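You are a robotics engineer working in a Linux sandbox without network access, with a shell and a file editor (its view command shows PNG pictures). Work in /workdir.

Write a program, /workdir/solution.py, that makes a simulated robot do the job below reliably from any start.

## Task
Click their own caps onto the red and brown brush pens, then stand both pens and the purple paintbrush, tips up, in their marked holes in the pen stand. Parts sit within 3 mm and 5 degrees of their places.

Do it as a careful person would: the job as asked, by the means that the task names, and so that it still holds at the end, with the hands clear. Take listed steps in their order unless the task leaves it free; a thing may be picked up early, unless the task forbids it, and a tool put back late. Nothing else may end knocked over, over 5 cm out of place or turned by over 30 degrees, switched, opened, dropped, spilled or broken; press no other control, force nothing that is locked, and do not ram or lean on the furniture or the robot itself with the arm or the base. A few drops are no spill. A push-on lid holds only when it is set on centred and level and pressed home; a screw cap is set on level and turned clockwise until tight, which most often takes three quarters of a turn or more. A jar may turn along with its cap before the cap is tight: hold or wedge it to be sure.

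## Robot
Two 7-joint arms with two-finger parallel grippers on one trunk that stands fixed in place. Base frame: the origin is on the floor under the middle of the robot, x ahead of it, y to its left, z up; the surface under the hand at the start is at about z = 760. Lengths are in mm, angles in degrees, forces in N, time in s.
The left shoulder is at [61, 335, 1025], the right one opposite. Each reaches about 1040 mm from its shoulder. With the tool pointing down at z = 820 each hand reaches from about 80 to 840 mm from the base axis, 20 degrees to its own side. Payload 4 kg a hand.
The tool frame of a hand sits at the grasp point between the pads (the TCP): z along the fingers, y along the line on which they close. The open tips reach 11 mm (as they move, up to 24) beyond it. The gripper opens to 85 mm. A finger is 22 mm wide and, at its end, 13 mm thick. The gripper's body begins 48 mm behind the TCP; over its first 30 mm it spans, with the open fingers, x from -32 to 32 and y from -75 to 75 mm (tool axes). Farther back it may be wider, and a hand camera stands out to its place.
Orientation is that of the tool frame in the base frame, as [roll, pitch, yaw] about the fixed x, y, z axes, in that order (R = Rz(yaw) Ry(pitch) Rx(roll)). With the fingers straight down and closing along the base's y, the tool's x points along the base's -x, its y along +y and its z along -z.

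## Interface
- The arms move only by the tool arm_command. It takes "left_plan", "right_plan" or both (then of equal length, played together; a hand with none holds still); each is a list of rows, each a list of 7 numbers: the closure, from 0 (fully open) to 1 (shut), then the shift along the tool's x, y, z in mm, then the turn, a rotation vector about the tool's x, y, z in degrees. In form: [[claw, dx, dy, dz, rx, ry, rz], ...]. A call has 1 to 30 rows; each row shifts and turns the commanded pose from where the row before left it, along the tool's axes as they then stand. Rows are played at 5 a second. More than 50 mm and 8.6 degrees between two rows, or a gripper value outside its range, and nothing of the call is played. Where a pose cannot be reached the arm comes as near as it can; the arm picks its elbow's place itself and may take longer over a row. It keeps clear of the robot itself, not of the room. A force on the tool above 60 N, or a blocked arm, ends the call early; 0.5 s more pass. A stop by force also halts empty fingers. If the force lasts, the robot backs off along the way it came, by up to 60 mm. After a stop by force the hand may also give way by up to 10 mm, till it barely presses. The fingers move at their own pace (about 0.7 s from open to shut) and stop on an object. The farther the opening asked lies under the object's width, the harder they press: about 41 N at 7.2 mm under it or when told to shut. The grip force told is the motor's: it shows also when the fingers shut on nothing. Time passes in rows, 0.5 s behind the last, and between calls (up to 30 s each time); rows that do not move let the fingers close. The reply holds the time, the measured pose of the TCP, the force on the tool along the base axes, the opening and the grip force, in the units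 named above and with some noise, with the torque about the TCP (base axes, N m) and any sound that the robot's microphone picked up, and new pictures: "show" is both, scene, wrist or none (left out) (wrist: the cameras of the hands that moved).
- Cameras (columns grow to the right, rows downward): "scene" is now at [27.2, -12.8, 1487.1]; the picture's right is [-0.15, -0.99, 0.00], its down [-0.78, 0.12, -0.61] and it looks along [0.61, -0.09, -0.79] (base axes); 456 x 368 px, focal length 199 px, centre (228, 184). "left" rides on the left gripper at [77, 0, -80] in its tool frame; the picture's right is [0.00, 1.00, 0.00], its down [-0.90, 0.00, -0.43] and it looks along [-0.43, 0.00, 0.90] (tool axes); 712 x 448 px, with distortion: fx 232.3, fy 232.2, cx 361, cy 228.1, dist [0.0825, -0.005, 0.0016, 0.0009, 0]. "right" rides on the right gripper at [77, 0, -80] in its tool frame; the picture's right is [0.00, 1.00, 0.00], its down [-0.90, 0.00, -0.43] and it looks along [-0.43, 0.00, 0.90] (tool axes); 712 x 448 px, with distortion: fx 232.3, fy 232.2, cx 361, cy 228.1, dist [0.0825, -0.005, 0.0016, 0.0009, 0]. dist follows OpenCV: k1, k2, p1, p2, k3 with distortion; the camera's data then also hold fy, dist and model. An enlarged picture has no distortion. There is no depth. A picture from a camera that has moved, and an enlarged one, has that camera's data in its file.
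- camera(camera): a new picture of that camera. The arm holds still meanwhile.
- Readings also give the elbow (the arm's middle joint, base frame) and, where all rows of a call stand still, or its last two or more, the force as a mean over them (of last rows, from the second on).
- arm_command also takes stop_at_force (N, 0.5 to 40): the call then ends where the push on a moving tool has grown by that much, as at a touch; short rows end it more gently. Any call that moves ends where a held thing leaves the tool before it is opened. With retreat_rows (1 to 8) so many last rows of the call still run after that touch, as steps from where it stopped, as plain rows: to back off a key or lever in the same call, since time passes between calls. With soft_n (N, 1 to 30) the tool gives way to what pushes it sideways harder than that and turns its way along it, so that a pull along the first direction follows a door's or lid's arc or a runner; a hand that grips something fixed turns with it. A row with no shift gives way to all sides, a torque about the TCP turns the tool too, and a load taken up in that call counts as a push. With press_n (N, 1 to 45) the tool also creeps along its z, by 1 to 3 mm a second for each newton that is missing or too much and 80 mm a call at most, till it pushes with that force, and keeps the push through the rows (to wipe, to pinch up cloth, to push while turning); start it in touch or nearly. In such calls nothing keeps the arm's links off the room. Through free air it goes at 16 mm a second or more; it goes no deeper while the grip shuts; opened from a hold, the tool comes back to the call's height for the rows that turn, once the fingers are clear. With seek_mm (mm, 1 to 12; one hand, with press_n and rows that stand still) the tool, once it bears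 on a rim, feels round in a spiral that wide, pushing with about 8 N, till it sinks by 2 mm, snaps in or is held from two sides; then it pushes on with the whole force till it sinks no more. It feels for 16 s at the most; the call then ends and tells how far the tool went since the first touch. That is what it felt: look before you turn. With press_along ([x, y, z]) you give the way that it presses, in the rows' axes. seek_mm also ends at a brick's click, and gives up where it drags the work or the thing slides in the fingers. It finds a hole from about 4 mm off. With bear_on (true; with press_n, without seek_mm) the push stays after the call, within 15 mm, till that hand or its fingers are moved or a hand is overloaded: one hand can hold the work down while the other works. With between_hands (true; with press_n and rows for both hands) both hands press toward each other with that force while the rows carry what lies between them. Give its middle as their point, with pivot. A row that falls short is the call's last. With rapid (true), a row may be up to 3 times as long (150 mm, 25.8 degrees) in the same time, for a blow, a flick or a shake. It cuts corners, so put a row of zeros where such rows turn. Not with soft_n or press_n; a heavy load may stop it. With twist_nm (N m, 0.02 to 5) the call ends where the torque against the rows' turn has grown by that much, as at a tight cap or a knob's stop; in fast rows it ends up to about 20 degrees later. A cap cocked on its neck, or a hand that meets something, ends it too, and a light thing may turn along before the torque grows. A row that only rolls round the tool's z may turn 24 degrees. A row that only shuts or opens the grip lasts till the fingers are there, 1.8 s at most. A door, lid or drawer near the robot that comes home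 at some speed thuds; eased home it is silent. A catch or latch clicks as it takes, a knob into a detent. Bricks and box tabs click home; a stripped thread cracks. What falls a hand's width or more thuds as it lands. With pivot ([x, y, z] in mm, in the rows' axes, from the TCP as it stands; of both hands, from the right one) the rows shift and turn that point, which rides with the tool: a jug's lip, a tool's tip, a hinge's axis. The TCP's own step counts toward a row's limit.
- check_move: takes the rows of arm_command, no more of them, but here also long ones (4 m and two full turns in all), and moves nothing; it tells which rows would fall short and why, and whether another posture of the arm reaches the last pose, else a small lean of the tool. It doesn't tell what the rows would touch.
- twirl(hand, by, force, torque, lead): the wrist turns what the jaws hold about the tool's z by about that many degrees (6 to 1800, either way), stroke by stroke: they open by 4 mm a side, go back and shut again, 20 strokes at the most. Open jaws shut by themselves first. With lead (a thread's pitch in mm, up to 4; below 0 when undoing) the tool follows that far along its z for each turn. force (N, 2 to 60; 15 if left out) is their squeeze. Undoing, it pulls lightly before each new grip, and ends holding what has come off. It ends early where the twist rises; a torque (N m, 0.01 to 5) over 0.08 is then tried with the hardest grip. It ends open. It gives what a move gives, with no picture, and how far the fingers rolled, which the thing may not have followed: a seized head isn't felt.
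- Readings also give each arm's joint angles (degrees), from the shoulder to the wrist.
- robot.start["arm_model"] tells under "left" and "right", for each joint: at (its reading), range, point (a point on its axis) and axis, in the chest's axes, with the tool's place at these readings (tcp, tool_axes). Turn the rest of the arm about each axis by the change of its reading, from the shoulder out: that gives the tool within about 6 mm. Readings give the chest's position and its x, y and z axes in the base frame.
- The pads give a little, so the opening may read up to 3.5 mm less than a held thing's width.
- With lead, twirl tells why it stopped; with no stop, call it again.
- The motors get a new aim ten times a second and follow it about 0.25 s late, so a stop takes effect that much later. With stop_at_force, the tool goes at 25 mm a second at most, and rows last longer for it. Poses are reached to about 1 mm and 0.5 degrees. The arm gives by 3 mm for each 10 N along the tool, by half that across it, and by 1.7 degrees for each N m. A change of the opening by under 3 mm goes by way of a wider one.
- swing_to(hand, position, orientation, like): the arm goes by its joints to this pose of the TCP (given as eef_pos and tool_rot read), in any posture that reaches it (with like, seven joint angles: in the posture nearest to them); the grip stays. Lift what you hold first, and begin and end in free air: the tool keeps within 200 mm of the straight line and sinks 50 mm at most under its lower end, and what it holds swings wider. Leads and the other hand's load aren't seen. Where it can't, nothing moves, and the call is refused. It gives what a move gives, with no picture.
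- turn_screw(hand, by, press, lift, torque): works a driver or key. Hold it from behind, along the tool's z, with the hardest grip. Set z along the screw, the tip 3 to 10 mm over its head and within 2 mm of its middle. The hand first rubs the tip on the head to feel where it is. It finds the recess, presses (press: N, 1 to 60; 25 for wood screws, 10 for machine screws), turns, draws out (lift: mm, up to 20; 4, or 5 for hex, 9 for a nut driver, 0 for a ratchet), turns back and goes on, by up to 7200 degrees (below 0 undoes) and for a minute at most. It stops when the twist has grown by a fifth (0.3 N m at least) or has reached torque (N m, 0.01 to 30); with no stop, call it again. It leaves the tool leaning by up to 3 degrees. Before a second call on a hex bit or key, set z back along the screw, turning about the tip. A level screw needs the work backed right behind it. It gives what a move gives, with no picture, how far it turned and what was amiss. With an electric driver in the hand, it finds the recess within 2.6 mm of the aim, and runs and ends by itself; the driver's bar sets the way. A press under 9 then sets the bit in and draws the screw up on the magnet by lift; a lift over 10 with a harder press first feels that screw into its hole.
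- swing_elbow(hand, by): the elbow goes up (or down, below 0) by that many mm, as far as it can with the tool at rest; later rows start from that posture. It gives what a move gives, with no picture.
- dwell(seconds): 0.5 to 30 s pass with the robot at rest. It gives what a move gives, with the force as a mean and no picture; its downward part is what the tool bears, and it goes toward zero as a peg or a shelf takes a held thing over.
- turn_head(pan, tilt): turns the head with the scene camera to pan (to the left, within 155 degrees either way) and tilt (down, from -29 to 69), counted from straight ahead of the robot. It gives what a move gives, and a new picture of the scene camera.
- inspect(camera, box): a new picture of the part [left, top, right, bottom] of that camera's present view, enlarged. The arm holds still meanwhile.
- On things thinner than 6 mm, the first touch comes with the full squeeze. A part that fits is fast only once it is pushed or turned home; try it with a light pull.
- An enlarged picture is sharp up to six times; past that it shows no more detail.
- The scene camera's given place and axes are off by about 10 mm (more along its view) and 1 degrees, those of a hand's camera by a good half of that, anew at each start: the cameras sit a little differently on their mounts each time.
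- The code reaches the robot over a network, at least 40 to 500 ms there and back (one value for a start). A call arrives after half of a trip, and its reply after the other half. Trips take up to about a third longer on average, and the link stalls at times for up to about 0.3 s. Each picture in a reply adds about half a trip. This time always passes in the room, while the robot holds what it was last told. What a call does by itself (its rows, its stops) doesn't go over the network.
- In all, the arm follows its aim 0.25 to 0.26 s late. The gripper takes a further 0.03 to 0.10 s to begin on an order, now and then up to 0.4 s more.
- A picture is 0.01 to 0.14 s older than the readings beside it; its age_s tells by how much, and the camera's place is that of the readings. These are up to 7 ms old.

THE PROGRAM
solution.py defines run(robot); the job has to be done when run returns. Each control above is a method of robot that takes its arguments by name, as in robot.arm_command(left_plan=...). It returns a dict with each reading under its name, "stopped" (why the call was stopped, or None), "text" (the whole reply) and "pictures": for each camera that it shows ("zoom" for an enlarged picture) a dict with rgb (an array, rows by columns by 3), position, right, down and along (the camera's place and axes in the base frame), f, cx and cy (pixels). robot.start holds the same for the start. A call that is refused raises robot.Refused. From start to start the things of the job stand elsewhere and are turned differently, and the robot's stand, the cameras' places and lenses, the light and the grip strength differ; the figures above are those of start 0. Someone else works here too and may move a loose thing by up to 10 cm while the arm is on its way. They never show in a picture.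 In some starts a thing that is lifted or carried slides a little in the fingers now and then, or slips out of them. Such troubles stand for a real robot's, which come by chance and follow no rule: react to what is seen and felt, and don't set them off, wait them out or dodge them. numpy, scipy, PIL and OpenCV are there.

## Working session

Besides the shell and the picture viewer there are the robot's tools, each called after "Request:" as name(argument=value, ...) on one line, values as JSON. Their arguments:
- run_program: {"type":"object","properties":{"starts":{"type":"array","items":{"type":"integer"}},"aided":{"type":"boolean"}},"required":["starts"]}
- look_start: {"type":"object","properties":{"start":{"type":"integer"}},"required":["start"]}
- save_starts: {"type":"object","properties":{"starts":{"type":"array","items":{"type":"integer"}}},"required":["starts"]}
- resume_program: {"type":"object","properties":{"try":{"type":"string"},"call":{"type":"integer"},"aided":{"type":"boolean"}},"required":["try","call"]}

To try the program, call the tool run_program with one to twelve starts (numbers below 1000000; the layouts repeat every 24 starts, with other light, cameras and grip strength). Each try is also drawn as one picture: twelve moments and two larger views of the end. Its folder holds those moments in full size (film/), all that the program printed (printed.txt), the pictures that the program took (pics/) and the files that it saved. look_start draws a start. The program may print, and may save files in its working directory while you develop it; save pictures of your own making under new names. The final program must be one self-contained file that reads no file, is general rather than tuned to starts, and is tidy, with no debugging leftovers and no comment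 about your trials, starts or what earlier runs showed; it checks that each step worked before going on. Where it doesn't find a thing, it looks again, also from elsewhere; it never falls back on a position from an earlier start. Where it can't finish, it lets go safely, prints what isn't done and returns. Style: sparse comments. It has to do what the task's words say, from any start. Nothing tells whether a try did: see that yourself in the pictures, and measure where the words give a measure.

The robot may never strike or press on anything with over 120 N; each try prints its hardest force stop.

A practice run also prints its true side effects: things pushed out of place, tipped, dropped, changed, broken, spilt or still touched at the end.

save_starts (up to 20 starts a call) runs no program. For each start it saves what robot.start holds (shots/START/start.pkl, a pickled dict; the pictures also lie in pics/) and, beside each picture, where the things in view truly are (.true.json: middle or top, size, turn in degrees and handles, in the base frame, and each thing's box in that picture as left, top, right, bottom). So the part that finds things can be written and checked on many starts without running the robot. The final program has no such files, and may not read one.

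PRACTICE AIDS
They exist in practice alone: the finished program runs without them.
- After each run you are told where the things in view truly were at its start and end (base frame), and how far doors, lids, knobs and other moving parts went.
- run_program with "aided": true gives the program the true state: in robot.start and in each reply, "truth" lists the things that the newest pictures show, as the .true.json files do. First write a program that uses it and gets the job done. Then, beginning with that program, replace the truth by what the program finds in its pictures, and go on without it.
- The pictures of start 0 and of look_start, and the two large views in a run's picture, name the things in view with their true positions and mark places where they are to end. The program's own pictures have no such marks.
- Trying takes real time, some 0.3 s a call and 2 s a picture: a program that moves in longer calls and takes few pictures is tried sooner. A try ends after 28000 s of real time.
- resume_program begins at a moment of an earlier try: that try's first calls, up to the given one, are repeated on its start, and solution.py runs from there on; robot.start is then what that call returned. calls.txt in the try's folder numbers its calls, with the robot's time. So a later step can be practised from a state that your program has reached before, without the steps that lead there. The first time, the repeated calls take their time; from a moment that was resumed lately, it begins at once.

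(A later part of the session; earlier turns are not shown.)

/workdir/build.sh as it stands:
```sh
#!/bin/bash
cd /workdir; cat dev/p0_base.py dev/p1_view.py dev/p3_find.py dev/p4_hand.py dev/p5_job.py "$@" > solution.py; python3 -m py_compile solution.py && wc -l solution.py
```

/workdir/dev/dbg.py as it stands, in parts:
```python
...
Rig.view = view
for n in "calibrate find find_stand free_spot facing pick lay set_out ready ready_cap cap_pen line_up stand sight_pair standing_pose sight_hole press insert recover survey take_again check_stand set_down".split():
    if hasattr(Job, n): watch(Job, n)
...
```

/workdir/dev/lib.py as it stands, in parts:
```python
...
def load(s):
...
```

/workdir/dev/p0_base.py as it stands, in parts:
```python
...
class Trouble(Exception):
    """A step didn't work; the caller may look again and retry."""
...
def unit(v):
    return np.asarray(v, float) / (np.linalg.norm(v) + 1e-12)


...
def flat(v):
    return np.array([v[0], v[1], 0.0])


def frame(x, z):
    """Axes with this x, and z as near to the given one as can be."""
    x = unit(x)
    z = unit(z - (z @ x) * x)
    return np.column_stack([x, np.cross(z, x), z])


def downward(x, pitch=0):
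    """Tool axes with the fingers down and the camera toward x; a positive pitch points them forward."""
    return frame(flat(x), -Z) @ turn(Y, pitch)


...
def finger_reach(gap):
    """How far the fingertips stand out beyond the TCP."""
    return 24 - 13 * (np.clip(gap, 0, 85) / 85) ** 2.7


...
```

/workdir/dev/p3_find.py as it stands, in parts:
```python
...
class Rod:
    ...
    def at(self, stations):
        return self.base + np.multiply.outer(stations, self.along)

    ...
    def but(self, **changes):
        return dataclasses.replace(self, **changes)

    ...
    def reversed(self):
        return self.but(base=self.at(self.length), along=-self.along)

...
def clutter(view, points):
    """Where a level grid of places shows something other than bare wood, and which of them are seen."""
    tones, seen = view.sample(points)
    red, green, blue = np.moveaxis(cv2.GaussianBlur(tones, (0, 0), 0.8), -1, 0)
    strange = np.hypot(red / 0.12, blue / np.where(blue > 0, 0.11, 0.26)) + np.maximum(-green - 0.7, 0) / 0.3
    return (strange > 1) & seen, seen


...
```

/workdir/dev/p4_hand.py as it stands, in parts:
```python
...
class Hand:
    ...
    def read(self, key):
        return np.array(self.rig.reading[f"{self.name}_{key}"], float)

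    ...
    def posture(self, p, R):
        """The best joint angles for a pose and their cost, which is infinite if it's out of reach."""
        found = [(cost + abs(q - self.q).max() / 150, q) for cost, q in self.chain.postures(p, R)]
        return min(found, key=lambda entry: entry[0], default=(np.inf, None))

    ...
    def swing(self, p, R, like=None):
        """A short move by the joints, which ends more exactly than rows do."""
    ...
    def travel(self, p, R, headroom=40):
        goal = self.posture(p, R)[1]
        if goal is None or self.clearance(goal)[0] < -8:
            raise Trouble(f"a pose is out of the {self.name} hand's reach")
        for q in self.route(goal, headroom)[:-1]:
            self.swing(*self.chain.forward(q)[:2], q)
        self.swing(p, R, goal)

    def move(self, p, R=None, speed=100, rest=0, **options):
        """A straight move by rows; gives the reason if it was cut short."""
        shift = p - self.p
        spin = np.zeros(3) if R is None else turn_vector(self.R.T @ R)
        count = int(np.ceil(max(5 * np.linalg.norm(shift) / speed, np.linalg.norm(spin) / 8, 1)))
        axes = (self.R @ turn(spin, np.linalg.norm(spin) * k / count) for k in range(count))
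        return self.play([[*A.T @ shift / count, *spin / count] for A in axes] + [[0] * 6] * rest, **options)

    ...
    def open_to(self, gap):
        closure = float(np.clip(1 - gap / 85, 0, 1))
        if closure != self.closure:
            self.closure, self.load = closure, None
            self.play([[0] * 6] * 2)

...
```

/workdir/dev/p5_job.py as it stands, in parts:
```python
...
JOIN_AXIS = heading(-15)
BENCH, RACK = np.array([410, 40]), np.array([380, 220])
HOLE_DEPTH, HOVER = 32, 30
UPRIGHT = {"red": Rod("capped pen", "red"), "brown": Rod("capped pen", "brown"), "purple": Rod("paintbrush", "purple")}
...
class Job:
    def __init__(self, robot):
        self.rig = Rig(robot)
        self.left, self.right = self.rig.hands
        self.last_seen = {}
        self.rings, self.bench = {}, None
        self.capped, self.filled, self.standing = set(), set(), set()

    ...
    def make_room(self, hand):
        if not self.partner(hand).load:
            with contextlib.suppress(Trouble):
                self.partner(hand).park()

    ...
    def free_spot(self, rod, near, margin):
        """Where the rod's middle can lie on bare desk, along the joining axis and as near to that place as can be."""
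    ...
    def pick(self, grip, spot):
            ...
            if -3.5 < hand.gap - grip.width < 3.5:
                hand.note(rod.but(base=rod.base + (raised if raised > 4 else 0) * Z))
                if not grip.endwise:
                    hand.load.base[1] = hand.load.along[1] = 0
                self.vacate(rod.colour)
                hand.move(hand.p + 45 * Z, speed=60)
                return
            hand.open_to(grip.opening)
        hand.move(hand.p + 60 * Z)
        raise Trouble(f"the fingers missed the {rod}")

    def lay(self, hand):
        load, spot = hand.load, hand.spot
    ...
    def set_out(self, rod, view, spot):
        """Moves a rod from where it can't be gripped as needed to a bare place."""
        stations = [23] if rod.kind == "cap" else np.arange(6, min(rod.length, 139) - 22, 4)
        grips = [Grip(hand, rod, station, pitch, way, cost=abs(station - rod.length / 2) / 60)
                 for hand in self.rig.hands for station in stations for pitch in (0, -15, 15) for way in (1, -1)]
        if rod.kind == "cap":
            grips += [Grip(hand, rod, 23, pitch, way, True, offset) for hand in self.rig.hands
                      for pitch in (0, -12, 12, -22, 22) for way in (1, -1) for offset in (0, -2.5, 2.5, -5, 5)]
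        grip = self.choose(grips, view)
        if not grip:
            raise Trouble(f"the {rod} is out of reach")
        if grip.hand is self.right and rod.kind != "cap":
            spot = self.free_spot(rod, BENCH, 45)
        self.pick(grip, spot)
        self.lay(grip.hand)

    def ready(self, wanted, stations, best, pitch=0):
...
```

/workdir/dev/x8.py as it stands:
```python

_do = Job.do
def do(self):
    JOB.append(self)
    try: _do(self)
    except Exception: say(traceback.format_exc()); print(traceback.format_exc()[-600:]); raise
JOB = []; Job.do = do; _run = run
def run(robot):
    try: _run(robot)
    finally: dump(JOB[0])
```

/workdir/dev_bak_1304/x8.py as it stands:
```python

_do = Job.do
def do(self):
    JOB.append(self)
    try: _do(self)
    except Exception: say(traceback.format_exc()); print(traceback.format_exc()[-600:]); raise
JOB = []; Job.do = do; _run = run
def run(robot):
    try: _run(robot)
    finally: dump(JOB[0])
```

Request:
run_program(starts=[6,8,9,10,13,16], aided=true)

```text
start 6: the program ran to its end; ended at 1594 s after 728 calls; force stops 0; side effects: none; picture: runs/016_start6/film.png
truly, at the start (base frame, mm): red brush pen middle [511.0, 287.0, 765.0], turned -156.0 degrees; brown brush pen middle [512.0, 234.0, 765.0], turned -153.0 degrees; round paintbrush middle [540.0, 80.0, 770.0], turned -71.0 degrees; red pen cap middle [696.0, 214.0, 766.0], turned 17.0 degrees; brown pen cap middle [677.0, 204.0, 767.0], turned 25.0 degrees; pen stand middle [400.0, -140.0, 781.0], turned -90.0 degrees; black brush pen middle [587.0, 499.0, 766.0], turned -94.0 degrees; blue brush pen middle [581.0, 529.0, 766.0], turned -94.0 degrees; green brush pen middle [587.0, 557.0, 766.0], turned -91.0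 degrees; stained paper towel middle [613.0, 348.0, 764.0]; black pen cap middle [637.0, 497.0, 767.0], turned -94.0 degrees; yellow brush pen middle [581.0, 589.0, 766.0], turned -92.0 degrees; blue pen cap middle [631.0, 528.0, 767.0], turned -94.0 degrees; green pen cap middle [637.0, 558.0, 767.0], turned -91.0 degrees; yellow pen cap middle [631.0, 589.0, 767.0], turned -92.0 degrees; sketchbook cover middle [595.0, -43.0, 764.0], turned to -0.0 degrees (shut 180.0, open 0.0)
truly, at the end (base frame, mm): red brush pen middle [400.0, -97.0, 835.0], turned 74.0 degrees; brown brush pen middle [400.0, -140.0, 835.0], turned 134.0 degrees; round paintbrush middle [400.0, -183.0, 863.0], turned 106.0 degrees; red pen cap middle [401.0, -98.0, 886.0], turned -34.0 degrees; brown pen cap middle [401.0, -141.0, 886.0], turned -16.0 degrees; sponge middle [550.0, -410.0, 776.0]; masking tape middle [560.0, -530.0, 769.0], turned -90.0 degrees; blue brush pen middle [581.0, 529.0, 766.0], turned -94.0 degrees; black brush pen middle [587.0, 499.0, 766.0], turned -94.0 degrees; green brush pen middle [587.0, 557.0, 766.0], turned -91.0 degrees; yellow brush pen middle [581.0, 589.0, 766.0], turned -92.0 degrees; mixing dish middle [540.0, -265.0, 765.0], turned -86.0 degrees; blue pen cap middle [631.0, 528.0, 767.0], turned -94.0 degrees; black pen cap middle [637.0, 497.0, 767.0], turned -94.0 degrees; stained paper towel middle [613.0, 348.0, 764.0]; green pen cap middle [637.0, 558.0, 767.0], turned -91.0 degrees
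truly, parts that move: sketchbook cover turns from 180 (shut) to 0 (open) degrees: -0 at the start, -0 to -0 on the way, -0 at the end; supply box lid turns from 0 (shut) to 125 (open) degrees: -0 at the start, -0 to -0 on the way, -0 at the end
FAULT drop red pen [405. 189. 815.]
Setback: the red pen slipped out of the fingers
Setback: the brown cap isn't where it was
FAULT drop brown cap [412.  51. 841.]
Setback: the brown cap slipped out of the fingers
Setback: the brown cap isn't where it was
FAULT drop purple paintbrush [507.  20. 960.]
Setback: the purple paintbrush slipped out of the fingers
The pens are capped; all three stand in their holes.

start 8: the program ran to its end; ended at 1151 s after 621 calls; force stops 0; side effects: none; picture: runs/016_start8/film.png
truly, at the start (base frame, mm): red brush pen middle [511.0, 287.0, 765.0], turned -156.0 degrees; brown brush pen middle [512.0, 234.0, 765.0], turned -153.0 degrees; round paintbrush middle [544.0, 77.0, 770.0], turned -67.0 degrees; red pen cap middle [696.0, 214.0, 766.0], turned 17.0 degrees; brown pen cap middle [677.0, 204.0, 767.0], turned 25.0 degrees; pen stand middle [400.0, -140.0, 781.0], turned -90.0 degrees; stained paper towel middle [613.0, 348.0, 764.0]; sketchbook middle [595.0, 168.0, 764.0], turned -87.0 degrees; sketchbook cover middle [607.0, -43.0, 764.0], turned to -0.0 degrees (shut 180.0, open 0.0); black brush pen middle [587.0, 499.0, 766.0], turned -94.0 degrees; blue brush pen middle [581.0, 529.0, 766.0], turned -94.0 degrees; mixing dish middle [540.0, -265.0, 765.0], turned -86.0 degrees; black pen cap middle [637.0, 497.0, 767.0], turned -94.0 degrees; set square middle [763.0, 357.0, 785.0], turned -87.0 degrees; green brush pen middle [587.0, 557.0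, 766.0], turned -91.0 degrees; blue pen cap middle [631.0, 528.0, 767.0], turned -94.0 degrees
truly, at the end (base frame, mm): red brush pen middle [401.0, -98.0, 835.0], turned 39.0 degrees; brown brush pen middle [400.0, -139.0, 835.0], turned 171.0 degrees; round paintbrush middle [400.0, -182.0, 863.0], turned 106.0 degrees; red pen cap middle [402.0, -98.0, 886.0], turned -34.0 degrees; brown pen cap middle [400.0, -138.0, 886.0], turned 101.0 degrees; sponge middle [550.0, -410.0, 776.0]; masking tape middle [560.0, -530.0, 769.0], turned -90.0 degrees; blue brush pen middle [581.0, 529.0, 766.0], turned -94.0 degrees; black brush pen middle [587.0, 499.0, 766.0], turned -94.0 degrees; green brush pen middle [587.0, 557.0, 766.0], turned -91.0 degrees; yellow brush pen middle [581.0, 589.0, 766.0], turned -92.0 degrees; mixing dish middle [540.0, -265.0, 765.0], turned -86.0 degrees; blue pen cap middle [631.0, 528.0, 767.0], turned -94.0 degrees; black pen cap middle [637.0, 497.0, 767.0], turned -94.0 degrees; stained paper towel middle [613.0, 348.0, 764.0]; green pen cap middle [637.0, 558.0, 767.0], turned -91.0 degrees
truly, parts that move: sketchbook cover turns from 180 (shut) to 0 (open) degrees: -0 at the start, -0 to -0 on the way, -0 at the end; supply box lid turns from 0 (shut) to 125 (open) degrees: -0 at the start, -0 to -0 on the way, -0 at the end
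FAULT drop red capped pen [366. 137. 816.]
Setback: the red capped pen slipped out of the fingers
FAULT drop brown capped pen [368. 140. 895.]
Setback: the brown capped pen slipped out of the fingers
FAULT drop brown capped pen [382. 109. 895.]
Setback: the brown capped pen slipped out of the fingers
The pens are capped; all three stand in their holes.

start 9: the program ran to its end; ended at 1429 s after 654 calls; force stops 0; side effects: none; picture: runs/016_start9/film.png
truly, at the start (base frame, mm): red brush pen middle [511.0, 238.0, 765.0], turned -156.0 degrees; brown brush pen middle [511.0, 184.0, 765.0], turned -153.0 degrees; round paintbrush middle [544.0, 27.0, 770.0], turned -67.0 degrees; red pen cap middle [696.0, 164.0, 766.0], turned 18.0 degrees; brown pen cap middle [677.0, 155.0, 767.0], turned 25.0 degrees; pen stand middle [400.0, -190.0, 781.0], turned -90.0 degrees; stained paper towel middle [613.0, 298.0, 764.0]; sketchbook cover middle [607.0, -93.0, 764.0], turned to -0.0 degrees (shut 180.0, open 0.0); black brush pen middle [586.0, 449.0, 766.0], turned -94.0 degrees; mixing dish middle [540.0, -315.0, 765.0], turned -86.0 degrees; blue brush pen middle [580.0, 479.0, 766.0], turned -94.0 degrees; green brush pen middle [586.0, 507.0, 766.0], turned -91.0 degrees; rinse jar middle [675.0, -285.0, 807.0], turned -90.0 degrees; black pen cap middle [637.0, 447.0, 767.0], turned -94.0 degrees; blue pen cap middle [631.0, 478.0, 767.0], turned -94.0 degrees; sketchbook middle [595.0, 119.0, 764.0], turned -87.0 degrees
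truly, at the end (base frame, mm): red brush pen middle [400.0, -148.0, 836.0], turned -110.0 degrees; brown brush pen middle [401.0, -189.0, 835.0], turned 107.0 degrees; round paintbrush middle [400.0, -231.0, 863.0], turned 160.0 degrees; red pen cap middle [399.0, -149.0, 886.0], turned 167.0 degrees; brown pen cap middle [401.0, -189.0, 886.0], turned 42.0 degrees; sponge middle [550.0, -460.0, 776.0]; blue brush pen middle [580.0, 479.0, 766.0], turned -94.0 degrees; masking tape middle [560.0, -580.0, 769.0], turned -90.0 degrees; yellow brush pen middle [580.0, 539.0, 766.0], turned -92.0 degrees; green brush pen middle [586.0, 507.0, 766.0], turned -91.0 degrees; black brush pen middle [586.0, 449.0, 766.0], turned -94.0 degrees; mixing dish middle [540.0, -315.0, 765.0], turned -86.0 degrees; pen stand middle [400.0, -190.0, 781.0], turned -90.0 degrees; blue pen cap middle [631.0, 478.0, 767.0], turned -94.0 degrees; yellow pen cap middle [631.0, 540.0, 767.0], turned -92.0 degrees; green pen cap middle [637.0, 508.0, 767.0], turned -91.0 degrees
truly, parts that move: sketchbook cover turns from 180 (shut) to 0 (open) degrees: -0 at the start, -0 to -0 on the way, -0 at the end
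FAULT drop red pen [431. 258. 842.]
Setback: the red pen slipped out of the fingers
Setback: the brown pen isn't where it was
FAULT drop red capped pen [359. 129. 842.]
Setback: the red capped pen slipped out of the fingers
FAULT drop brown capped pen [380. 220. 806.]
Setback: the brown capped pen slipped out of the fingers
FAULT drop purple paintbrush [ 424. -247.  930.]
Setback: the purple paintbrush slipped out of the fingers
Setback: the purple paintbrush isn't where it was
The pens are capped; all three stand in their holes.

start 10: the program ran to its end; ended at 1202 s after 543 calls; force stops 0; side effects: none; picture: runs/016_start10/film.png
truly, at the start (base frame, mm): red brush pen middle [561.0, 138.0, 765.0], turned -156.0 degrees; brown brush pen middle [561.0, 84.0, 765.0], turned -153.0 degrees; round paintbrush middle [594.0, -73.0, 770.0], turned -67.0 degrees; red pen cap middle [746.0, 64.0, 766.0], turned 18.0 degrees; brown pen cap middle [727.0, 55.0, 767.0], turned 25.0 degrees; pen stand middle [450.0, -290.0, 781.0], turned -90.0 degrees; sketchbook cover middle [657.0, -193.0, 764.0], turned to -0.0 degrees (shut 180.0, open 0.0); stained paper towel middle [663.0, 198.0, 764.0]; sketchbook middle [645.0, 19.0, 764.0], turned -87.0 degrees; black brush pen middle [636.0, 349.0, 766.0], turned -94.0 degrees; blue brush pen middle [630.0, 379.0, 766.0], turned -94.0 degrees
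truly, at the end (base frame, mm): red brush pen middle [451.0, -248.0, 835.0], turned 32.0 degrees; brown brush pen middle [450.0, -289.0, 835.0], turned 119.0 degrees; round paintbrush middle [451.0, -332.0, 863.0], turned 116.0 degrees; red pen cap middle [452.0, -248.0, 886.0], turned -24.0 degrees; brown pen cap middle [449.0, -289.0, 886.0], turned 152.0 degrees; pen stand middle [450.0, -290.0, 781.0], turned -90.0 degrees; mixing dish middle [590.0, -415.0, 765.0], turned -86.0 degrees; sponge middle [600.0, -560.0, 776.0]; yellow brush pen middle [630.0, 439.0, 766.0], turned -92.0 degrees; watercolour block middle [615.0, 585.0, 765.0], turned -93.0 degrees; green brush pen middle [636.0, 407.0, 766.0], turned -91.0 degrees; blue brush pen middle [630.0, 379.0, 766.0], turned -94.0 degrees; black brush pen middle [636.0, 349.0, 766.0], turned -94.0 degrees; masking tape middle [610.0, -680.0, 769.0], turned -90.0 degrees; yellow pen cap middle [681.0, 440.0, 767.0], turned -92.0 degrees
truly, parts that move: sketchbook cover turns from 180 (shut) to 0 (open) degrees: -0 at the start, -0 to -0 on the way, -0 at the end; supply box lid turns from 0 (shut) to 125 (open) degrees: -0 at the start, -0 to -0 on the way, -0 at the end; paint box lid turns from 0 (shut) to 180 (open) degrees: 180 at the start, 180 to 180 on the way, 180 at the end
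Setback: the red pen isn't where it was
Setback: the red cap isn't where it was
FAULT drop red capped pen [360.  84. 849.]
Setback: the red capped pen slipped out of the fingers
The pens are capped; all three stand in their holes.

start 13: the program ran to its end; ended at 1245 s after 585 calls; force stops 0; side effects: none; picture: runs/016_start13/film.png
truly, at the start (base frame, mm): red brush pen middle [511.0, 87.0, 765.0], turned -156.0 degrees; brown brush pen middle [511.0, 34.0, 765.0], turned -153.0 degrees; round paintbrush middle [544.0, -123.0, 770.0], turned -67.0 degrees; red pen cap middle [696.0, 14.0, 766.0], turned 17.0 degrees; brown pen cap middle [677.0, 4.0, 767.0], turned 25.0 degrees; pen stand middle [400.0, -340.0, 781.0], turned -90.0 degrees; sketchbook cover middle [607.0, -243.0, 764.0], turned to -0.0 degrees (shut 180.0, open 0.0); stained paper towel middle [613.0, 148.0, 764.0]; black brush pen middle [587.0, 299.0, 766.0], turned -94.0 degrees; sketchbook middle [595.0, -32.0, 764.0], turned -87.0 degrees; rinse jar middle [675.0, -435.0, 807.0], turned -90.0 degrees; mixing dish middle [540.0, -465.0, 765.0], turned -86.0 degrees; blue brush pen middle [581.0, 329.0, 766.0], turned -94.0 degrees; ochre ink pencil middle [703.0, -127.0, 764.0], turned 3.0 degrees; black pen cap middle [637.0, 297.0, 767.0], turned -94.0 degrees; emerald paint cake middle [746.0, -252.0, 769.0], turned -91.0 degrees
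truly, at the end (base frame, mm): red brush pen middle [401.0, -298.0, 835.0], turned 117.0 degrees; brown brush pen middle [400.0, -340.0, 835.0], turned 89.0 degrees; round paintbrush middle [400.0, -382.0, 863.0], turned 28.0 degrees; red pen cap middle [401.0, -297.0, 886.0], turned 42.0 degrees; brown pen cap middle [401.0, -339.0, 886.0], turned 15.0 degrees; pen stand middle [400.0, -340.0, 781.0], turned -90.0 degrees; mixing dish middle [540.0, -465.0, 765.0], turned -86.0 degrees; watercolour block middle [565.0, 535.0, 765.0], turned -93.0 degrees; sponge middle [550.0, -610.0, 776.0]; yellow brush pen middle [581.0, 389.0, 766.0], turned -92.0 degrees; green brush pen middle [587.0, 357.0, 766.0], turned -91.0 degrees; blue brush pen middle [581.0, 329.0, 766.0], turned -94.0 degrees; black brush pen middle [587.0, 299.0, 766.0], turned -94.0 degrees; yellow pen cap middle [631.0, 389.0, 767.0], turned -92.0 degrees; rinse jar middle [675.0, -435.0, 807.0], turned -90.0 degrees; green pen cap middle [637.0, 358.0, 767.0], turned -91.0 degrees
truly, parts that move: sketchbook cover turns from 180 (shut) to 0 (open) degrees: -0 at the start, -0 to -0 on the way, -0 at the end; supply box lid turns from 0 (shut) to 125 (open) degrees: -0 at the start, -0 to -0 on the way, -0 at the end; paint box lid turns from 0 (shut) to 180 (open) degrees: 180 at the start, 180 to 180 on the way, 180 at the end
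FAULT drop red pen [391. 240. 841.]
Setback: the red pen slipped out of the fingers
FAULT drop brown capped pen [362. 190. 833.]
Setback: the brown capped pen slipped out of the fingers
FAULT drop purple paintbrush [ 540. -123.  889.]
Setback: the purple paintbrush slipped out of the fingers
FAULT drop purple paintbrush [ 496. -176.  902.]
Setback: the purple paintbrush slipped out of the fingers
The pens are capped; all three stand in their holes.

start 16: the program ran to its end; ended at 2186 s after 1196 calls; force stops 0; side effects: none; picture: runs/016_start16/film.png
truly, at the start (base frame, mm): red brush pen middle [561.0, 137.0, 765.0], turned -156.0 degrees; brown brush pen middle [562.0, 84.0, 765.0], turned -153.0 degrees; round paintbrush middle [594.0, -73.0, 770.0], turned -67.0 degrees; red pen cap middle [746.0, 64.0, 766.0], turned 17.0 degrees; brown pen cap middle [727.0, 54.0, 767.0], turned 25.0 degrees; pen stand middle [450.0, -290.0, 781.0], turned -90.0 degrees; sketchbook cover middle [657.0, -193.0, 764.0], turned to -0.0 degrees (shut 180.0, open 0.0); mixing dish middle [590.0, -415.0, 765.0], turned -86.0 degrees; rinse jar middle [725.0, -385.0, 807.0], turned -90.0 degrees; stained paper towel middle [663.0, 198.0, 764.0]; sketchbook middle [645.0, 18.0, 764.0], turned -87.0 degrees; ochre paint cake middle [796.0, -246.0, 769.0], turned -90.0 degrees; green paint cake middle [796.0, -224.0, 769.0], turned -88.0 degrees; sienna paint cake middle [796.0, -268.0, 769.0], turned -89.0 degrees; emerald paint cake middle [796.0, -202.0, 769.0], turned -91.0 degrees; grey paint cake middle [796.0, -290.0, 769.0], turned -92.0 degrees
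truly, at the end (base frame, mm): red brush pen middle [347.0, 79.0, 766.0], turned 70.0 degrees; brown brush pen middle [353.0, 98.0, 766.0], turned 73.0 degrees; round paintbrush middle [450.0, -332.0, 864.0], turned -53.0 degrees; red pen cap middle [394.0, 62.0, 766.0], turned -109.0 degrees; brown pen cap middle [401.0, 83.0, 767.0], turned -106.0 degrees; pen stand middle [450.0, -290.0, 781.0], turned -90.0 degrees; mixing dish middle [590.0, -415.0, 765.0], turned -86.0 degrees; sponge middle [600.0, -560.0, 776.0]; yellow brush pen middle [631.0, 439.0, 766.0], turned -92.0 degrees; watercolour block middle [615.0, 585.0, 765.0], turned -93.0 degrees; green brush pen middle [637.0, 407.0, 766.0], turned -91.0 degrees; blue brush pen middle [631.0, 379.0, 766.0], turned -94.0 degrees; black brush pen middle [637.0, 349.0, 766.0], turned -94.0 degrees; masking tape middle [610.0, -680.0, 769.0], turned -90.0 degrees; yellow pen cap middle [681.0, 439.0, 767.0], turned -92.0 degrees
truly, parts that move: sketchbook cover turns from 180 (shut) to 0 (open) degrees: -0 at the start, -0 to -0 on the way, -0 at the end; supply box lid turns from 0 (shut) to 125 (open) degrees: -0 at the start, -0 to -0 on the way, -0 at the end; paint box lid turns from 0 (shut) to 180 (open) degrees: 180 at the start, 180 to 180 on the way, 180 at the end
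Setback: the red cap isn't where it was
Setback: a pose is out of the left hand's reach
FAULT drop red capped pen [360.  84. 847.]
Setback: the red capped pen slipped out of the fingers
FAULT drop brown cap [474. -34. 837.]
Setback: the brown cap slipped out of the fingers
FAULT drop brown capped pen [370. 105. 814.]
Setback: the brown capped pen slipped out of the fingers
FAULT drop purple paintbrush [ 487. -269.  927.]
Setback: the purple paintbrush slipped out of the fingers
Setback: the fingers missed the brown capped pen
Setback: the fingers missed the brown capped pen
Setback: the fingers missed the brown capped pen
Setback: the fingers missed the brown capped pen
Setback: the fingers missed the brown capped pen
Setback: the fingers missed the red capped pen
Setback: the fingers missed the red capped pen
Setback: the fingers missed the red capped pen
Setback: the fingers missed the red capped pen
Setback: the fingers missed the red capped pen
Setback: the fingers missed the brown capped pen
Setback: the fingers missed the brown capped pen
Setback: the fingers missed the brown capped pen
Setback: the fingers missed the brown capped pen
Setback: the fingers missed the brown capped pen
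Setback: the fingers missed the red capped pen
Setback: the fingers missed the red capped pen
Setback: the fingers missed the red capped pen
Setback: the fingers missed the red capped pen
Setback: the fingers missed the red capped pen
Not done: stand the red capped pen in its hole; stand the brown capped pen in its hole
```

```bash
cd /workdir && n=$(grep -n 'fingers missed' runs/016_start16/log.txt | head -1 | cut -d: -f1); sed -n "$((n-32)),$((n+1))p" runs/016_start16/log.txt | grep -v 'swing .* err 0' | cut -c1-210; grep -E '< choose|pick <' runs/016_start16/log.txt | tail -30 | sed 's/.*= //' | cut -c1-120 | sort | uniq -c | sort -rn | head -12; grep -B6 -A3 "a pose is out of the left" runs/016_start16/log.txt | cut -c1-200 | head -14
```

```text
 < survey  = [<purple paintbrush mid [ 450.  -332.3  863. ] hd -76.8 el 89.2 m 0.90>]
> stand brown @552 t=1006.8
 > ready brown capped pen range(58, 80, 3) 76 -20 @552 t=1006.8
  > find brown capped pen @552 t=1006.8
   . 555 arm_c l t=1015.5 p [ 432.2 -254.9  877.1] F [ 0.  -0.1 -0.2] gap 85.4 q [ 22  59 -35 110  24 -41  21]  
   < search V560 brown capped pen 759.50 = [<brown capped pen mid [357.7  99.  764.6] hd -16.8 el 0.0 m 0.95> <brown capped pen mid [351.4  83.7 764.6] hd -15.3 el 0.0 m 0.14> <brown capped pen mid [217.2 196.7
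  < find  = [<brown capped pen mid [357.7  99.  764.6] hd -16.8 el 0.0 m 0.95> V560]
  > free_spot <brown capped pen mid [357.7  99.  764.6] hd -16.8 el 0.0 m 0.95> [380 220] 45 @560 t=1023.9
  < free_spot  = [380.  220.  759.5]
  < choose [<grip left brown capped pen s58 p-20 w1 e0 o0 crowd 0 cost  = <grip left brown capped pen s76 p-20 w1 e0 o0 crowd 353 cost 46.2>
  > set_out <brown capped pen mid [357.7  99.  764.6] hd -16.8 el 0.0 m 0.95> V560 [380.  220.  759.5] @562 t=1027.6
   < choose [<grip left brown capped pen s6 p0 w1 e0 o0 crowd 0 cost 1.1 = <grip left brown capped pen s6 p15 w-1 e0 o0 crowd 242 cost 32.4>
   > pick <grip left brown capped pen s6 p15 w-1 e0 o0 crowd 242 cost 32.4> [380.  220.  759.5] @562 t=1027.6
    . 563 swing l t=1031.3 p [337.3 199.7 906.2] err 1.1 dq 1 F [ 0.3 -1.  -1.5] gap 85.4 q [-21  24 -50 117  12  54 108]  
    . 566 arm_c l t=1034.9 p [301.4 115.3 845.8] F [ 0.   0.1 -0. ] gap 18.9 q [  3  40 -50 112  26  57 130]  
    . 568 arm_c l t=1037.7 p [302.4 115.1 796.8] F [ 0.7  0.1 -0.1] gap 18.9 q [  6  45 -46 114  31  50 127] stopped in row 5 (left hand): the force on the tool changed by as much as was asked; the commanded po
      T red brush pen [348.0, 84.0, 766.0] 71.0 89
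      T red pen cap [396.0, 70.0, 766.0] -105.0 89
    . 569 arm_c l t=1038.7 p [302.6 115.2 797.7] F [-0.5  0.9  0. ] gap 18.9 q [  6  45 -46 114  31  50 127]  
    . 570 arm_c l t=1039.9 p [302.6 115.2 797.7] F [-0.2 -0.   0.1] gap 0.0 q [  6  45 -46 114  31  50 127]  
    . 571 arm_c l t=1041.1 p [302.6 115.2 797.7] F [-0.1 -0.   0.2] gap 18.9 q [  6  45 -46 114  31  50 127]  
    . 572 arm_c l t=1042.3 p [301.8 116.  857. ] F [-0.2  0.1 -0.6] gap 18.9 q [  2  39 -52 111  25  59 130]  
    ! pick: the fingers missed the brown capped pen
   ! set_out: the fingers missed the brown capped pen
      2 <grip left red capped pen s76 p-20 w1 e0 o0 crowd 324 cost 42.9>
      1 <grip left red capped pen s79 p-20 w1 e0 o0 crowd 284 cost 38.1>
      1 <grip left red capped pen s76 p-20 w1 e0 o0 crowd 302 cost 40.1>
      1 <grip left red capped pen s76 p-20 w1 e0 o0 crowd 287 cost 38.2>
      1 <grip left red capped pen s6 p15 w-1 e0 o0 crowd 212 cost 28.6>
      1 <grip left red capped pen s6 p15 w-1 e0 o0 crowd 205 cost 27.7>
      1 <grip left red capped pen s6 p15 w-1 e0 o0 crowd 202 cost 27.3>
      1 <grip left red capped pen s6 p15 w-1 e0 o0 crowd 199 cost 27.0>
      1 <grip left red capped pen s6 p15 w-1 e0 o0 crowd 196 cost 26.6>
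      1 <grip left brown capped pen s76 p-20 w1 e0 o0 crowd 353 cost 46.5>
      1 <grip left brown capped pen s73 p-20 w1 e0 o0 crowd 422 cost 55.3>
      1 <grip left brown capped pen s73 p-20 w1 e0 o0 crowd 413 cost 54.2>
  < free_spot  = [410.   40.  759.5]
  > set_out <brown cap mid [727.   55.1 765.5] hd -64.6 el 0.0 m 0.99> V95 [410.   40.  759.5] @99 t=195.2
   < choose [<grip left brown cap s23 p0 w1 e0 o0 crowd 0 cost 0.0> <gri = <grip left brown cap s23 p12 w1 e1 o0 crowd 0 cost 1.0>
   FAULT move brown cap [ 55. -56.   0.]
   > pick <grip left brown cap s23 p12 w1 e1 o0 crowd 0 cost 1.0> [410.   40.  759.5] @99 t=195.2
    . 100 arm_c l t=197.2 p [345.4   8.8 953.2] F [-0.3  0.2  0.1] gap 55.4 q [  28   26  -39   98   29   64 -108]  
    ! pick: a pose is out of the left hand's reach
   ! set_out: a pose is out of the left hand's reach
  ! ready_cap: a pose is out of the left hand's reach
 ! cap_pen: a pose is out of the left hand's reach
> recover a pose is out of the left hand's reach @100 t=197.2
> cap_pen red @100 t=197.2
 > ready red pen range(46, 64, 3) 58 @100 t=197.2
  > find red pen @100 t=197.2
```

```bash
cd /workdir && python3 - <<'E'
def edit(p,pairs):
    s=open(p).read()
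    for a,b in pairs:
        assert s.count(a)==1,(s.count(a),a)
        s=s.replace(a,b)
    open(p,'w').write(s)
edit('dev/p5_job.py',[
('''        self.last_seen = {}
''','''        self.last_seen, self.missed = {}, set()
'''),
('''        hand.move(hand.p + 60 * Z)
        raise Trouble(f"the fingers missed the {rod}")
''','''        hand.move(hand.p + 60 * Z)
        self.missed.add(str(rod))
        raise Trouble(f"the fingers missed the {rod}")
'''),
('''        if grip.hand is self.right and rod.kind != "cap":
            spot = self.free_spot(rod, BENCH, 45)
        self.pick(grip, spot)
        self.lay(grip.hand)
''','''        if grip.crowding > 25 and str(rod) in self.missed:
            self.missed.remove(str(rod))
            return self.shove(rod, view)
        if grip.hand is self.right and rod.kind != "cap":
            spot = self.free_spot(rod, BENCH, 45)
        self.pick(grip, spot)
        self.lay(grip.hand)

    def shove(self, rod, view):
        """Pushes a hemmed-in rod along with shut fingers, so that one end comes free."""
        across = unit(np.cross(Z, rod.along))
        s, t = np.meshgrid(np.arange(-32, SHOVE), np.arange(-12, 12.1))

        def in_the_way(end, offset):
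            lanes = end.at(s) + (t + offset)[..., None] * across, end.at(s + end.length) + t[..., None] / 2 * across
            return sum(clutter(view, lane)[0].sum() for lane in lanes) + 5 * abs(offset)

        ends = [rod, rod.reversed()] if rod.kind in ("cap", "capped pen") else [rod]
        end, offset = min(itertools.product(ends, (-7, -4, 0, 4, 7)), key=lambda option: in_the_way(*option))
        p = flat(end.at(-19) + offset * across) + (self.level + finger_reach(0)) * Z
        hand, R = min(itertools.product(self.rig.hands, (downward(across), downward(-across))),
                      key=lambda option: option[0].posture(p, option[1])[0])
        self.make_room(hand)
        hand.open_to(0)
        hand.travel(p + 60 * Z, R)
        hand.swing(p + 16 * Z, R)
        hand.move(p - 5 * Z, speed=10, stop_at_force=3)
        hand.move(hand.p + 2 * Z, rest=1)
        hand.move(hand.p + (6 + SHOVE) * flat(end.along), speed=20, stop_at_force=3)
        hand.move(hand.p + 60 * Z)
        self.last_seen[str(rod)] = rod.but(base=rod.base + SHOVE * end.along)
'''),
("HOLE_DEPTH, HOVER = 32, 30","HOLE_DEPTH, HOVER, SHOVE = 32, 30, 45"),
])
E
sed -i 's/check_stand set_down"/check_stand set_down shove"/' dev/dbg.py
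cat > dev/x10.py <<'E'

# dev only: leave the second capped pen close beside the first
import os
SEED = int(os.getcwd().split("start")[-1])
_lay = Job.lay; DONE = []
def lay(self, hand):
    if hand.load.kind == "capped pen" and hand.load.colour == "brown" and not DONE:
        DONE.append(1); load = hand.load
        spot = self.last_seen["red capped pen"].middle + [-17, 13, -20][SEED % 3] * np.cross(Z, JOIN_AXIS)
        R = frame(JOIN_AXIS, -Z) @ frame(load.along, Z).T; p = spot - R @ load.middle
        p[2] = self.level + finger_reach(hand.gap) + 14
        self.make_room(hand); hand.travel(p + 30 * Z, R); hand.swing(p, R)
        self.last_seen[str(load)] = hand.held; hand.open_to(hand.gap + 4); hand.move(hand.p + 60 * Z); return
    return _lay(self, hand)
Job.lay = lay
E
./build.sh dev/dbg.py dev/x8.py dev/x10.py; awk 'length>120{print FILENAME": "FNR": "length}' dev/p*.py
```

```text
1524 solution.py
```

Request:
run_program(starts=[0,1,2], aided=true)

```text
start 0: the program ran to its end; ended at 971 s after 514 calls; force stops 0; side effects: none; picture: runs/017_start0/film.png
truly, at the start (base frame, mm): red brush pen middle [511.0, 88.0, 765.0], turned -156.0 degrees; brown brush pen middle [510.0, 58.0, 765.0], turned -156.0 degrees; round paintbrush middle [540.0, -147.0, 770.0], turned -70.0 degrees; red pen cap middle [696.0, 14.0, 766.0], turned 18.0 degrees; brown pen cap middle [675.0, 19.0, 767.0], turned 21.0 degrees; pen stand middle [400.0, -340.0, 781.0], turned -90.0 degrees; stained paper towel middle [613.0, 148.0, 764.0]; sketchbook cover middle [598.0, -269.0, 764.0], turned to -0.0 degrees (shut 180.0, open 0.0); black brush pen middle [586.0, 299.0, 766.0], turned -94.0 degrees; blue brush pen middle [580.0, 329.0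, 766.0], turned -94.0 degrees; sketchbook middle [595.0, -57.0, 764.0], turned -89.0 degrees; black pen cap middle [637.0, 297.0, 767.0], turned -94.0 degrees; green brush pen middle [586.0, 357.0, 766.0], turned -91.0 degrees; blue pen cap middle [631.0, 328.0, 767.0], turned -94.0 degrees; set square middle [763.0, 158.0, 785.0], turned -87.0 degrees; yellow brush pen middle [580.0, 389.0, 766.0], turned -92.0 degrees
truly, at the end (base frame, mm): red brush pen middle [401.0, -299.0, 835.0], turned 73.0 degrees; brown brush pen middle [400.0, -340.0, 835.0], turned 173.0 degrees; round paintbrush middle [400.0, -382.0, 863.0], turned 119.0 degrees; red pen cap middle [401.0, -298.0, 886.0], turned 37.0 degrees; brown pen cap middle [400.0, -339.0, 886.0], turned 104.0 degrees; pen stand middle [400.0, -340.0, 781.0], turned -90.0 degrees; mixing dish middle [540.0, -465.0, 765.0], turned -86.0 degrees; watercolour block middle [565.0, 535.0, 765.0], turned -93.0 degrees; sponge middle [550.0, -610.0, 776.0]; yellow brush pen middle [580.0, 389.0, 766.0], turned -92.0 degrees; green brush pen middle [586.0, 357.0, 766.0], turned -91.0 degrees; blue brush pen middle [580.0, 329.0, 766.0], turned -94.0 degrees; black brush pen middle [586.0, 299.0, 766.0], turned -94.0 degrees; yellow pen cap middle [631.0, 390.0, 767.0], turned -92.0 degrees; rinse jar middle [675.0, -435.0, 807.0], turned -90.0 degrees; green pen cap middle [637.0, 358.0, 767.0], turned -91.0 degrees
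truly, parts that move: sketchbook cover turns from 180 (shut) to 0 (open) degrees: -0 at the start, -0 to -0 on the way, -0 at the end; supply box lid turns from 0 (shut) to 125 (open) degrees: -0 at the start, -0 to -0 on the way, -0 at the end
Setback: the fingers missed the brown capped pen
The pens are capped; all three stand in their holes.

start 1: the program ran to its end; ended at 988 s after 531 calls; force stops 0; side effects: none; picture: runs/017_start1/film.png
truly, at the start (base frame, mm): red brush pen middle [561.0, 187.0, 765.0], turned -156.0 degrees; brown brush pen middle [562.0, 134.0, 765.0], turned -154.0 degrees; round paintbrush middle [590.0, -45.0, 770.0], turned -70.0 degrees; red pen cap middle [746.0, 114.0, 766.0], turned 17.0 degrees; brown pen cap middle [727.0, 100.0, 767.0], turned 23.0 degrees; pen stand middle [450.0, -240.0, 781.0], turned -90.0 degrees; sketchbook cover middle [646.0, -168.0, 764.0], turned to -0.0 degrees (shut 180.0, open 0.0); mixing dish middle [590.0, -365.0, 765.0], turned -86.0 degrees; stained paper towel middle [663.0, 248.0, 764.0]; black brush pen middle [637.0, 399.0, 766.0], turned -94.0 degrees; rinse jar middle [725.0, -335.0, 807.0], turned -90.0 degrees; blue brush pen middle [631.0, 429.0, 766.0], turned -94.0 degrees; green brush pen middle [637.0, 457.0, 766.0], turned -91.0 degrees; black pen cap middle [687.0, 397.0, 767.0], turned -94.0 degrees; blue pen cap middle [681.0, 428.0, 767.0], turned -94.0 degrees; yellow brush pen middle [631.0, 489.0, 766.0], turned -92.0 degrees
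truly, at the end (base frame, mm): red brush pen middle [451.0, -198.0, 835.0], turned 83.0 degrees; brown brush pen middle [450.0, -239.0, 835.0], turned 57.0 degrees; round paintbrush middle [450.0, -282.0, 863.0], turned 116.0 degrees; red pen cap middle [452.0, -198.0, 886.0], turned 7.0 degrees; brown pen cap middle [450.0, -238.0, 886.0], turned 91.0 degrees; pen stand middle [450.0, -240.0, 781.0], turned -90.0 degrees; sponge middle [600.0, -510.0, 776.0]; mixing dish middle [590.0, -365.0, 765.0], turned -86.0 degrees; yellow brush pen middle [631.0, 489.0, 766.0], turned -92.0 degrees; blue brush pen middle [631.0, 429.0, 766.0], turned -94.0 degrees; green brush pen middle [637.0, 457.0, 766.0], turned -91.0 degrees; black brush pen middle [637.0, 399.0, 766.0], turned -94.0 degrees; masking tape middle [610.0, -630.0, 769.0], turned -90.0 degrees; watercolour block middle [615.0, 635.0, 765.0], turned -93.0 degrees; yellow pen cap middle [681.0, 489.0, 767.0], turned -92.0 degrees; blue pen cap middle [681.0, 428.0, 767.0], turned -94.0 degrees
truly, parts that move: sketchbook cover turns from 180 (shut) to 0 (open) degrees: -0 at the start, -0 to -0 on the way, -0 at the end; supply box lid turns from 0 (shut) to 125 (open) degrees: -0 at the start, -0 to -0 on the way, -0 at the end
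Setback: the fingers missed the brown capped pen
The pens are capped; all three stand in their holes.

start 2: the program ran to its end; ended at 891 s after 484 calls; force stops 0; side effects: none; picture: runs/017_start2/film.png
truly, at the start (base frame, mm): red brush pen middle [511.0, 137.0, 765.0], turned -156.0 degrees; brown brush pen middle [506.0, 111.0, 765.0], turned -157.0 degrees; round paintbrush middle [544.0, -73.0, 770.0], turned -67.0 degrees; red pen cap middle [696.0, 64.0, 766.0], turned 17.0 degrees; brown pen cap middle [669.0, 70.0, 767.0], turned 21.0 degrees; pen stand middle [400.0, -290.0, 781.0], turned -90.0 degrees; sketchbook cover middle [607.0, -193.0, 764.0], turned to -0.0 degrees (shut 180.0, open 0.0); mixing dish middle [540.0, -415.0, 765.0], turned -86.0 degrees; rinse jar middle [675.0, -385.0, 807.0], turned -90.0 degrees; ochre paint cake middle [746.0, -246.0, 769.0], turned -90.0 degrees; sienna paint cake middle [746.0, -268.0, 769.0], turned -89.0 degrees; green paint cake middle [746.0, -224.0, 769.0], turned -88.0 degrees; grey paint cake middle [746.0, -290.0, 769.0], turned -92.0 degrees; emerald paint cake middle [746.0, -202.0, 769.0], turned -91.0 degrees; sky paint cake middle [746.0, -180.0, 769.0], turned -89.0 degrees; paint box middle [760.0, -235.0, 766.0], turned -90.0 degrees
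truly, at the end (base frame, mm): red brush pen middle [400.0, -247.0, 835.0], turned 35.0 degrees; brown brush pen middle [400.0, -289.0, 835.0], turned -178.0 degrees; round paintbrush middle [399.0, -332.0, 863.0], turned 100.0 degrees; red pen cap middle [401.0, -248.0, 886.0], turned -33.0 degrees; brown pen cap middle [399.0, -290.0, 886.0], turned -141.0 degrees; pen stand middle [400.0, -290.0, 781.0], turned -90.0 degrees; sponge middle [550.0, -560.0, 776.0]; mixing dish middle [540.0, -415.0, 765.0], turned -86.0 degrees; yellow brush pen middle [581.0, 439.0, 766.0], turned -92.0 degrees; watercolour block middle [565.0, 585.0, 765.0], turned -93.0 degrees; green brush pen middle [587.0, 407.0, 766.0], turned -91.0 degrees; blue brush pen middle [581.0, 379.0, 766.0], turned -94.0 degrees; black brush pen middle [587.0, 349.0, 766.0], turned -94.0 degrees; masking tape middle [560.0, -680.0, 769.0], turned -90.0 degrees; yellow pen cap middle [631.0, 439.0, 767.0], turned -92.0 degrees; green pen cap middle [637.0, 408.0, 767.0], turned -91.0 degrees
truly, parts that move: sketchbook cover turns from 180 (shut) to 0 (open) degrees: -0 at the start, -0 to -0 on the way, -0 at the end; supply box lid turns from 0 (shut) to 125 (open) degrees: -0 at the start, -0 to -0 on the way, -0 at the end
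The pens are capped; all three stand in their holes.
```

```bash
cd /workdir && for r in 0 1; do n=$(grep -n '> shove' runs/017_start$r/log.txt | head -1 | cut -d: -f1); sed -n "$((n-1)),$((n+45))p" runs/017_start$r/log.txt | grep -v -E 'swing .* err|search|free_spot' | cut -c1-150 | head -24; echo; done; grep -c '> shove' runs/017_*/log.txt; grep -E '< choose.*capped' runs/017_start2/log.txt | sed 's/.*= //'
```

```text
   < choose [<grip left brown capped pen s6 p0 w1 e0 o0 crowd 0 cost 1.1 = <grip left brown capped pen s6 p15 w-1 e0 o0 crowd 236 cost 31.6>
   > shove <brown capped pen mid [376.7 202.2 765. ] hd -15.5 el 0.0 m 0.95> V391 @393 t=731.6
    . 394 arm_c l t=734.6 p [432.2 273.1 954. ] F [-0.1  0.  -0.2] gap 0.1 q [-40  31 -61 102  19  65  94]  
    . 397 arm_c l t=741.1 p [460.5 171.6 783.9] F [ 0.  -0.1  0.9] gap 0.1 q [  2  42 -29 108  32  38  55] stopped in row 11 (left hand): the force on
    . 398 arm_c l t=742.1 p [460.5 171.3 786.4] F [0.2 0.1 0. ] gap 0.1 q [  1  42 -30 108  32  38  55]  
    . 399 arm_c l t=745.3 p [411.2 184.2 785.6] F [-0.4  0.6 -0.4] gap 0.1 q [  2  38 -28 118  33  32  52]  
      T brown brush pen [331.0, 214.0, 766.0] -106.0 89
      T brown pen cap [380.0, 200.0, 767.0] -108.0 90
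    . 400 arm_c l t=746.5 p [411.  185.1 846.6] F [0.7 1.3 0.7] gap 0.1 q [ -3  31 -35 115  26  42  57]  
      T brown pen cap [379.0, 200.0, 767.0] -108.0 90
  > find brown capped pen @400 t=746.5
   . 401 arm_c l t=748.7 p [411.1 185.  846.2] F [ 0.  -0.1  0. ] gap 85.1 q [ -3  31 -35 115  26  42  58]  
  < find  = [<brown capped pen mid [336.1 213.1 765. ] hd -15.6 el 0.0 m 0.95> V403]
  < choose [<grip left brown capped pen s58 p-20 w1 e0 o0 crowd 0 cost  = <grip left brown capped pen s58 p-20 w1 e0 o0 crowd 305 cost 41.6>
  > set_out <brown capped pen mid [336.1 213.1 765. ] hd -15.6 el 0.0 m 0.95> V403 [374.  166.  759.9] @405 t=755.3
   < choose [<grip left brown capped pen s6 p0 w1 e0 o0 crowd 0 cost 1.1 = <grip left brown capped pen s26 p15 w-1 e0 o0 crowd 0 cost 2.4>
   > pick <grip left brown capped pen s26 p15 w-1 e0 o0 crowd 0 cost 2.4> [374.  166.  759.9] @405 t=755.3
    . 408 arm_c l t=762.5 p [299.6 222.7 845.6] F [-0.1 -0.   0. ] gap 20.1 q [-17  37 -55 122  30  55 138]  
    . 410 arm_c l t=766.4 p [298.7 223.7 786.3] F [ 0.9 -0.1  0. ] gap 20.1 q [-11  44 -47 125  39  46 131] stopped in row 10 (left hand): the force o
    . 411 arm_c l t=767.5 p [299.7 223.7 787.2] F [ 0.7 -0.8  0.1] gap 20.1 q [-11  44 -48 125  38  46 131]  
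    . 412 arm_c l t=768.9 p [298.9 223.6 787. ] F [ 0.1 -0.2  0. ] gap 10.9 q [-11  44 -48 125  38  46 131]  
      T brown brush pen [332.0, 214.0, 766.0] -106.0 90
      T brown pen cap [380.0, 201.0, 767.0] -107.0 90
    . 413 arm_c l t=770.3 p [299.  223.6 831.7] F [-1.  -0.5  0.7] gap 10.9 q [-16  38 -54 123  32  53 136]  

   < choose [<grip left brown capped pen s6 p0 w1 e0 o0 crowd 0 cost 1.1 = <grip left brown capped pen s74 p0 w-1 e0 o0 crowd 202 cost 26.3>
   > shove <brown capped pen mid [387.5 246.  764.8] hd -12.0 el 0.0 m 0.95> V401 @403 t=741.2
    . 404 arm_c l t=744.4 p [431.5 273.8 953.2] F [-0.  -0.2 -0.1] gap 0.0 q [-39  30 -60 102  18  65  94]  
    . 407 arm_c l t=750.6 p [475.7 234.7 784. ] F [0.1 0.2 0.1] gap 0.0 q [ -7  42 -29 109  32  37  60] stopped in row 11 (left hand): the force on th
    . 408 arm_c l t=751.5 p [475.8 233.6 785. ] F [ 0.1 -0.3  0. ] gap 0.0 q [ -7  42 -29 109  32  38  60]  
    . 409 arm_c l t=754.7 p [425.7 244.4 783.9] F [ 0.1 -0.1  0.5] gap 0.0 q [ -7  38 -28 119  33  31  57]  
      T brown brush pen [341.0, 255.0, 766.0] 78.0 89
      T brown pen cap [390.0, 245.0, 767.0] 79.0 90
    . 410 arm_c l t=755.9 p [426.3 244.  845.5] F [ 0.4 -0.2  0.1] gap 0.0 q [-12  31 -35 116  26  41  63]  
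  > find brown capped pen @410 t=755.9
   . 411 arm_c l t=757.9 p [426.2 244.1 845. ] F [ 0.   0.2 -0.1] gap 85.1 q [-12  31 -35 116  26  41  63]  
  < find  = [<brown capped pen mid [344.8 255.6 764.8] hd -12.5 el 0.0 m 0.93> V413]
  < choose [<grip left brown capped pen s58 p-20 w1 e0 o0 crowd 0 cost  = <grip left brown capped pen s79 p-20 w1 e0 o0 crowd 257 cost 34.6>
  > set_out <brown capped pen mid [344.8 255.6 764.8] hd -12.5 el 0.0 m 0.93> V413 [376.  172.  759.8] @415 t=764.1
   < choose [<grip left brown capped pen s6 p0 w1 e0 o0 crowd 0 cost 1.1 = <grip left brown capped pen s26 p15 w-1 e0 o0 crowd 0 cost 2.4>
   > pick <grip left brown capped pen s26 p15 w-1 e0 o0 crowd 0 cost 2.4> [376.  172.  759.8] @415 t=764.1
    . 418 arm_c l t=770.6 p [307.5 263.7 845.7] F [-0.   0.2 -0.2] gap 19.1 q [-26  37 -57 123  32  55 141]  
    . 420 arm_c l t=774.4 p [310.5 263.  786.1] F [ 0.1 -0.6  1.2] gap 19.1 q [-20  44 -48 125  40  47 134] stopped in row 10 (left hand): the force o
    . 421 arm_c l t=775.4 p [308.9 263.  786.2] F [-0.8 -0.3 -0.1] gap 19.1 q [-20  44 -48 126  40  46 134]  
    . 422 arm_c l t=776.6 p [309.  263.  786.3] F [ 0.4 -0.   0.3] gap 10.5 q [-20  44 -48 126  40  46 134]  
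      T brown brush pen [341.0, 256.0, 766.0] 78.0 89
      T brown pen cap [390.0, 245.0, 767.0] 79.0 89
    . 423 arm_c l t=777.9 p [308.6 263.9 831. ] F [-0.2 -0.8  0.7] gap 10.5 q [-24  39 -55 124  34  53 139]  
      T brown brush pen [341.0, 257.0, 811.0] 78.0 89

runs/017_start0/log.txt:1
runs/017_start1/log.txt:1
runs/017_start2/log.txt:0
<grip left brown capped pen s76 p-20 w1 e0 o0 crowd 131 cost 18.6>
<grip left brown capped pen s6 p15 w-1 e0 o0 crowd 99 cost 14.5>
<grip left brown capped pen s76 p-20 w1 e0 o0 crowd 0 cost 2.6>
<grip left red capped pen s76 p-20 w1 e0 o0 crowd 0 cost 2.2>
```

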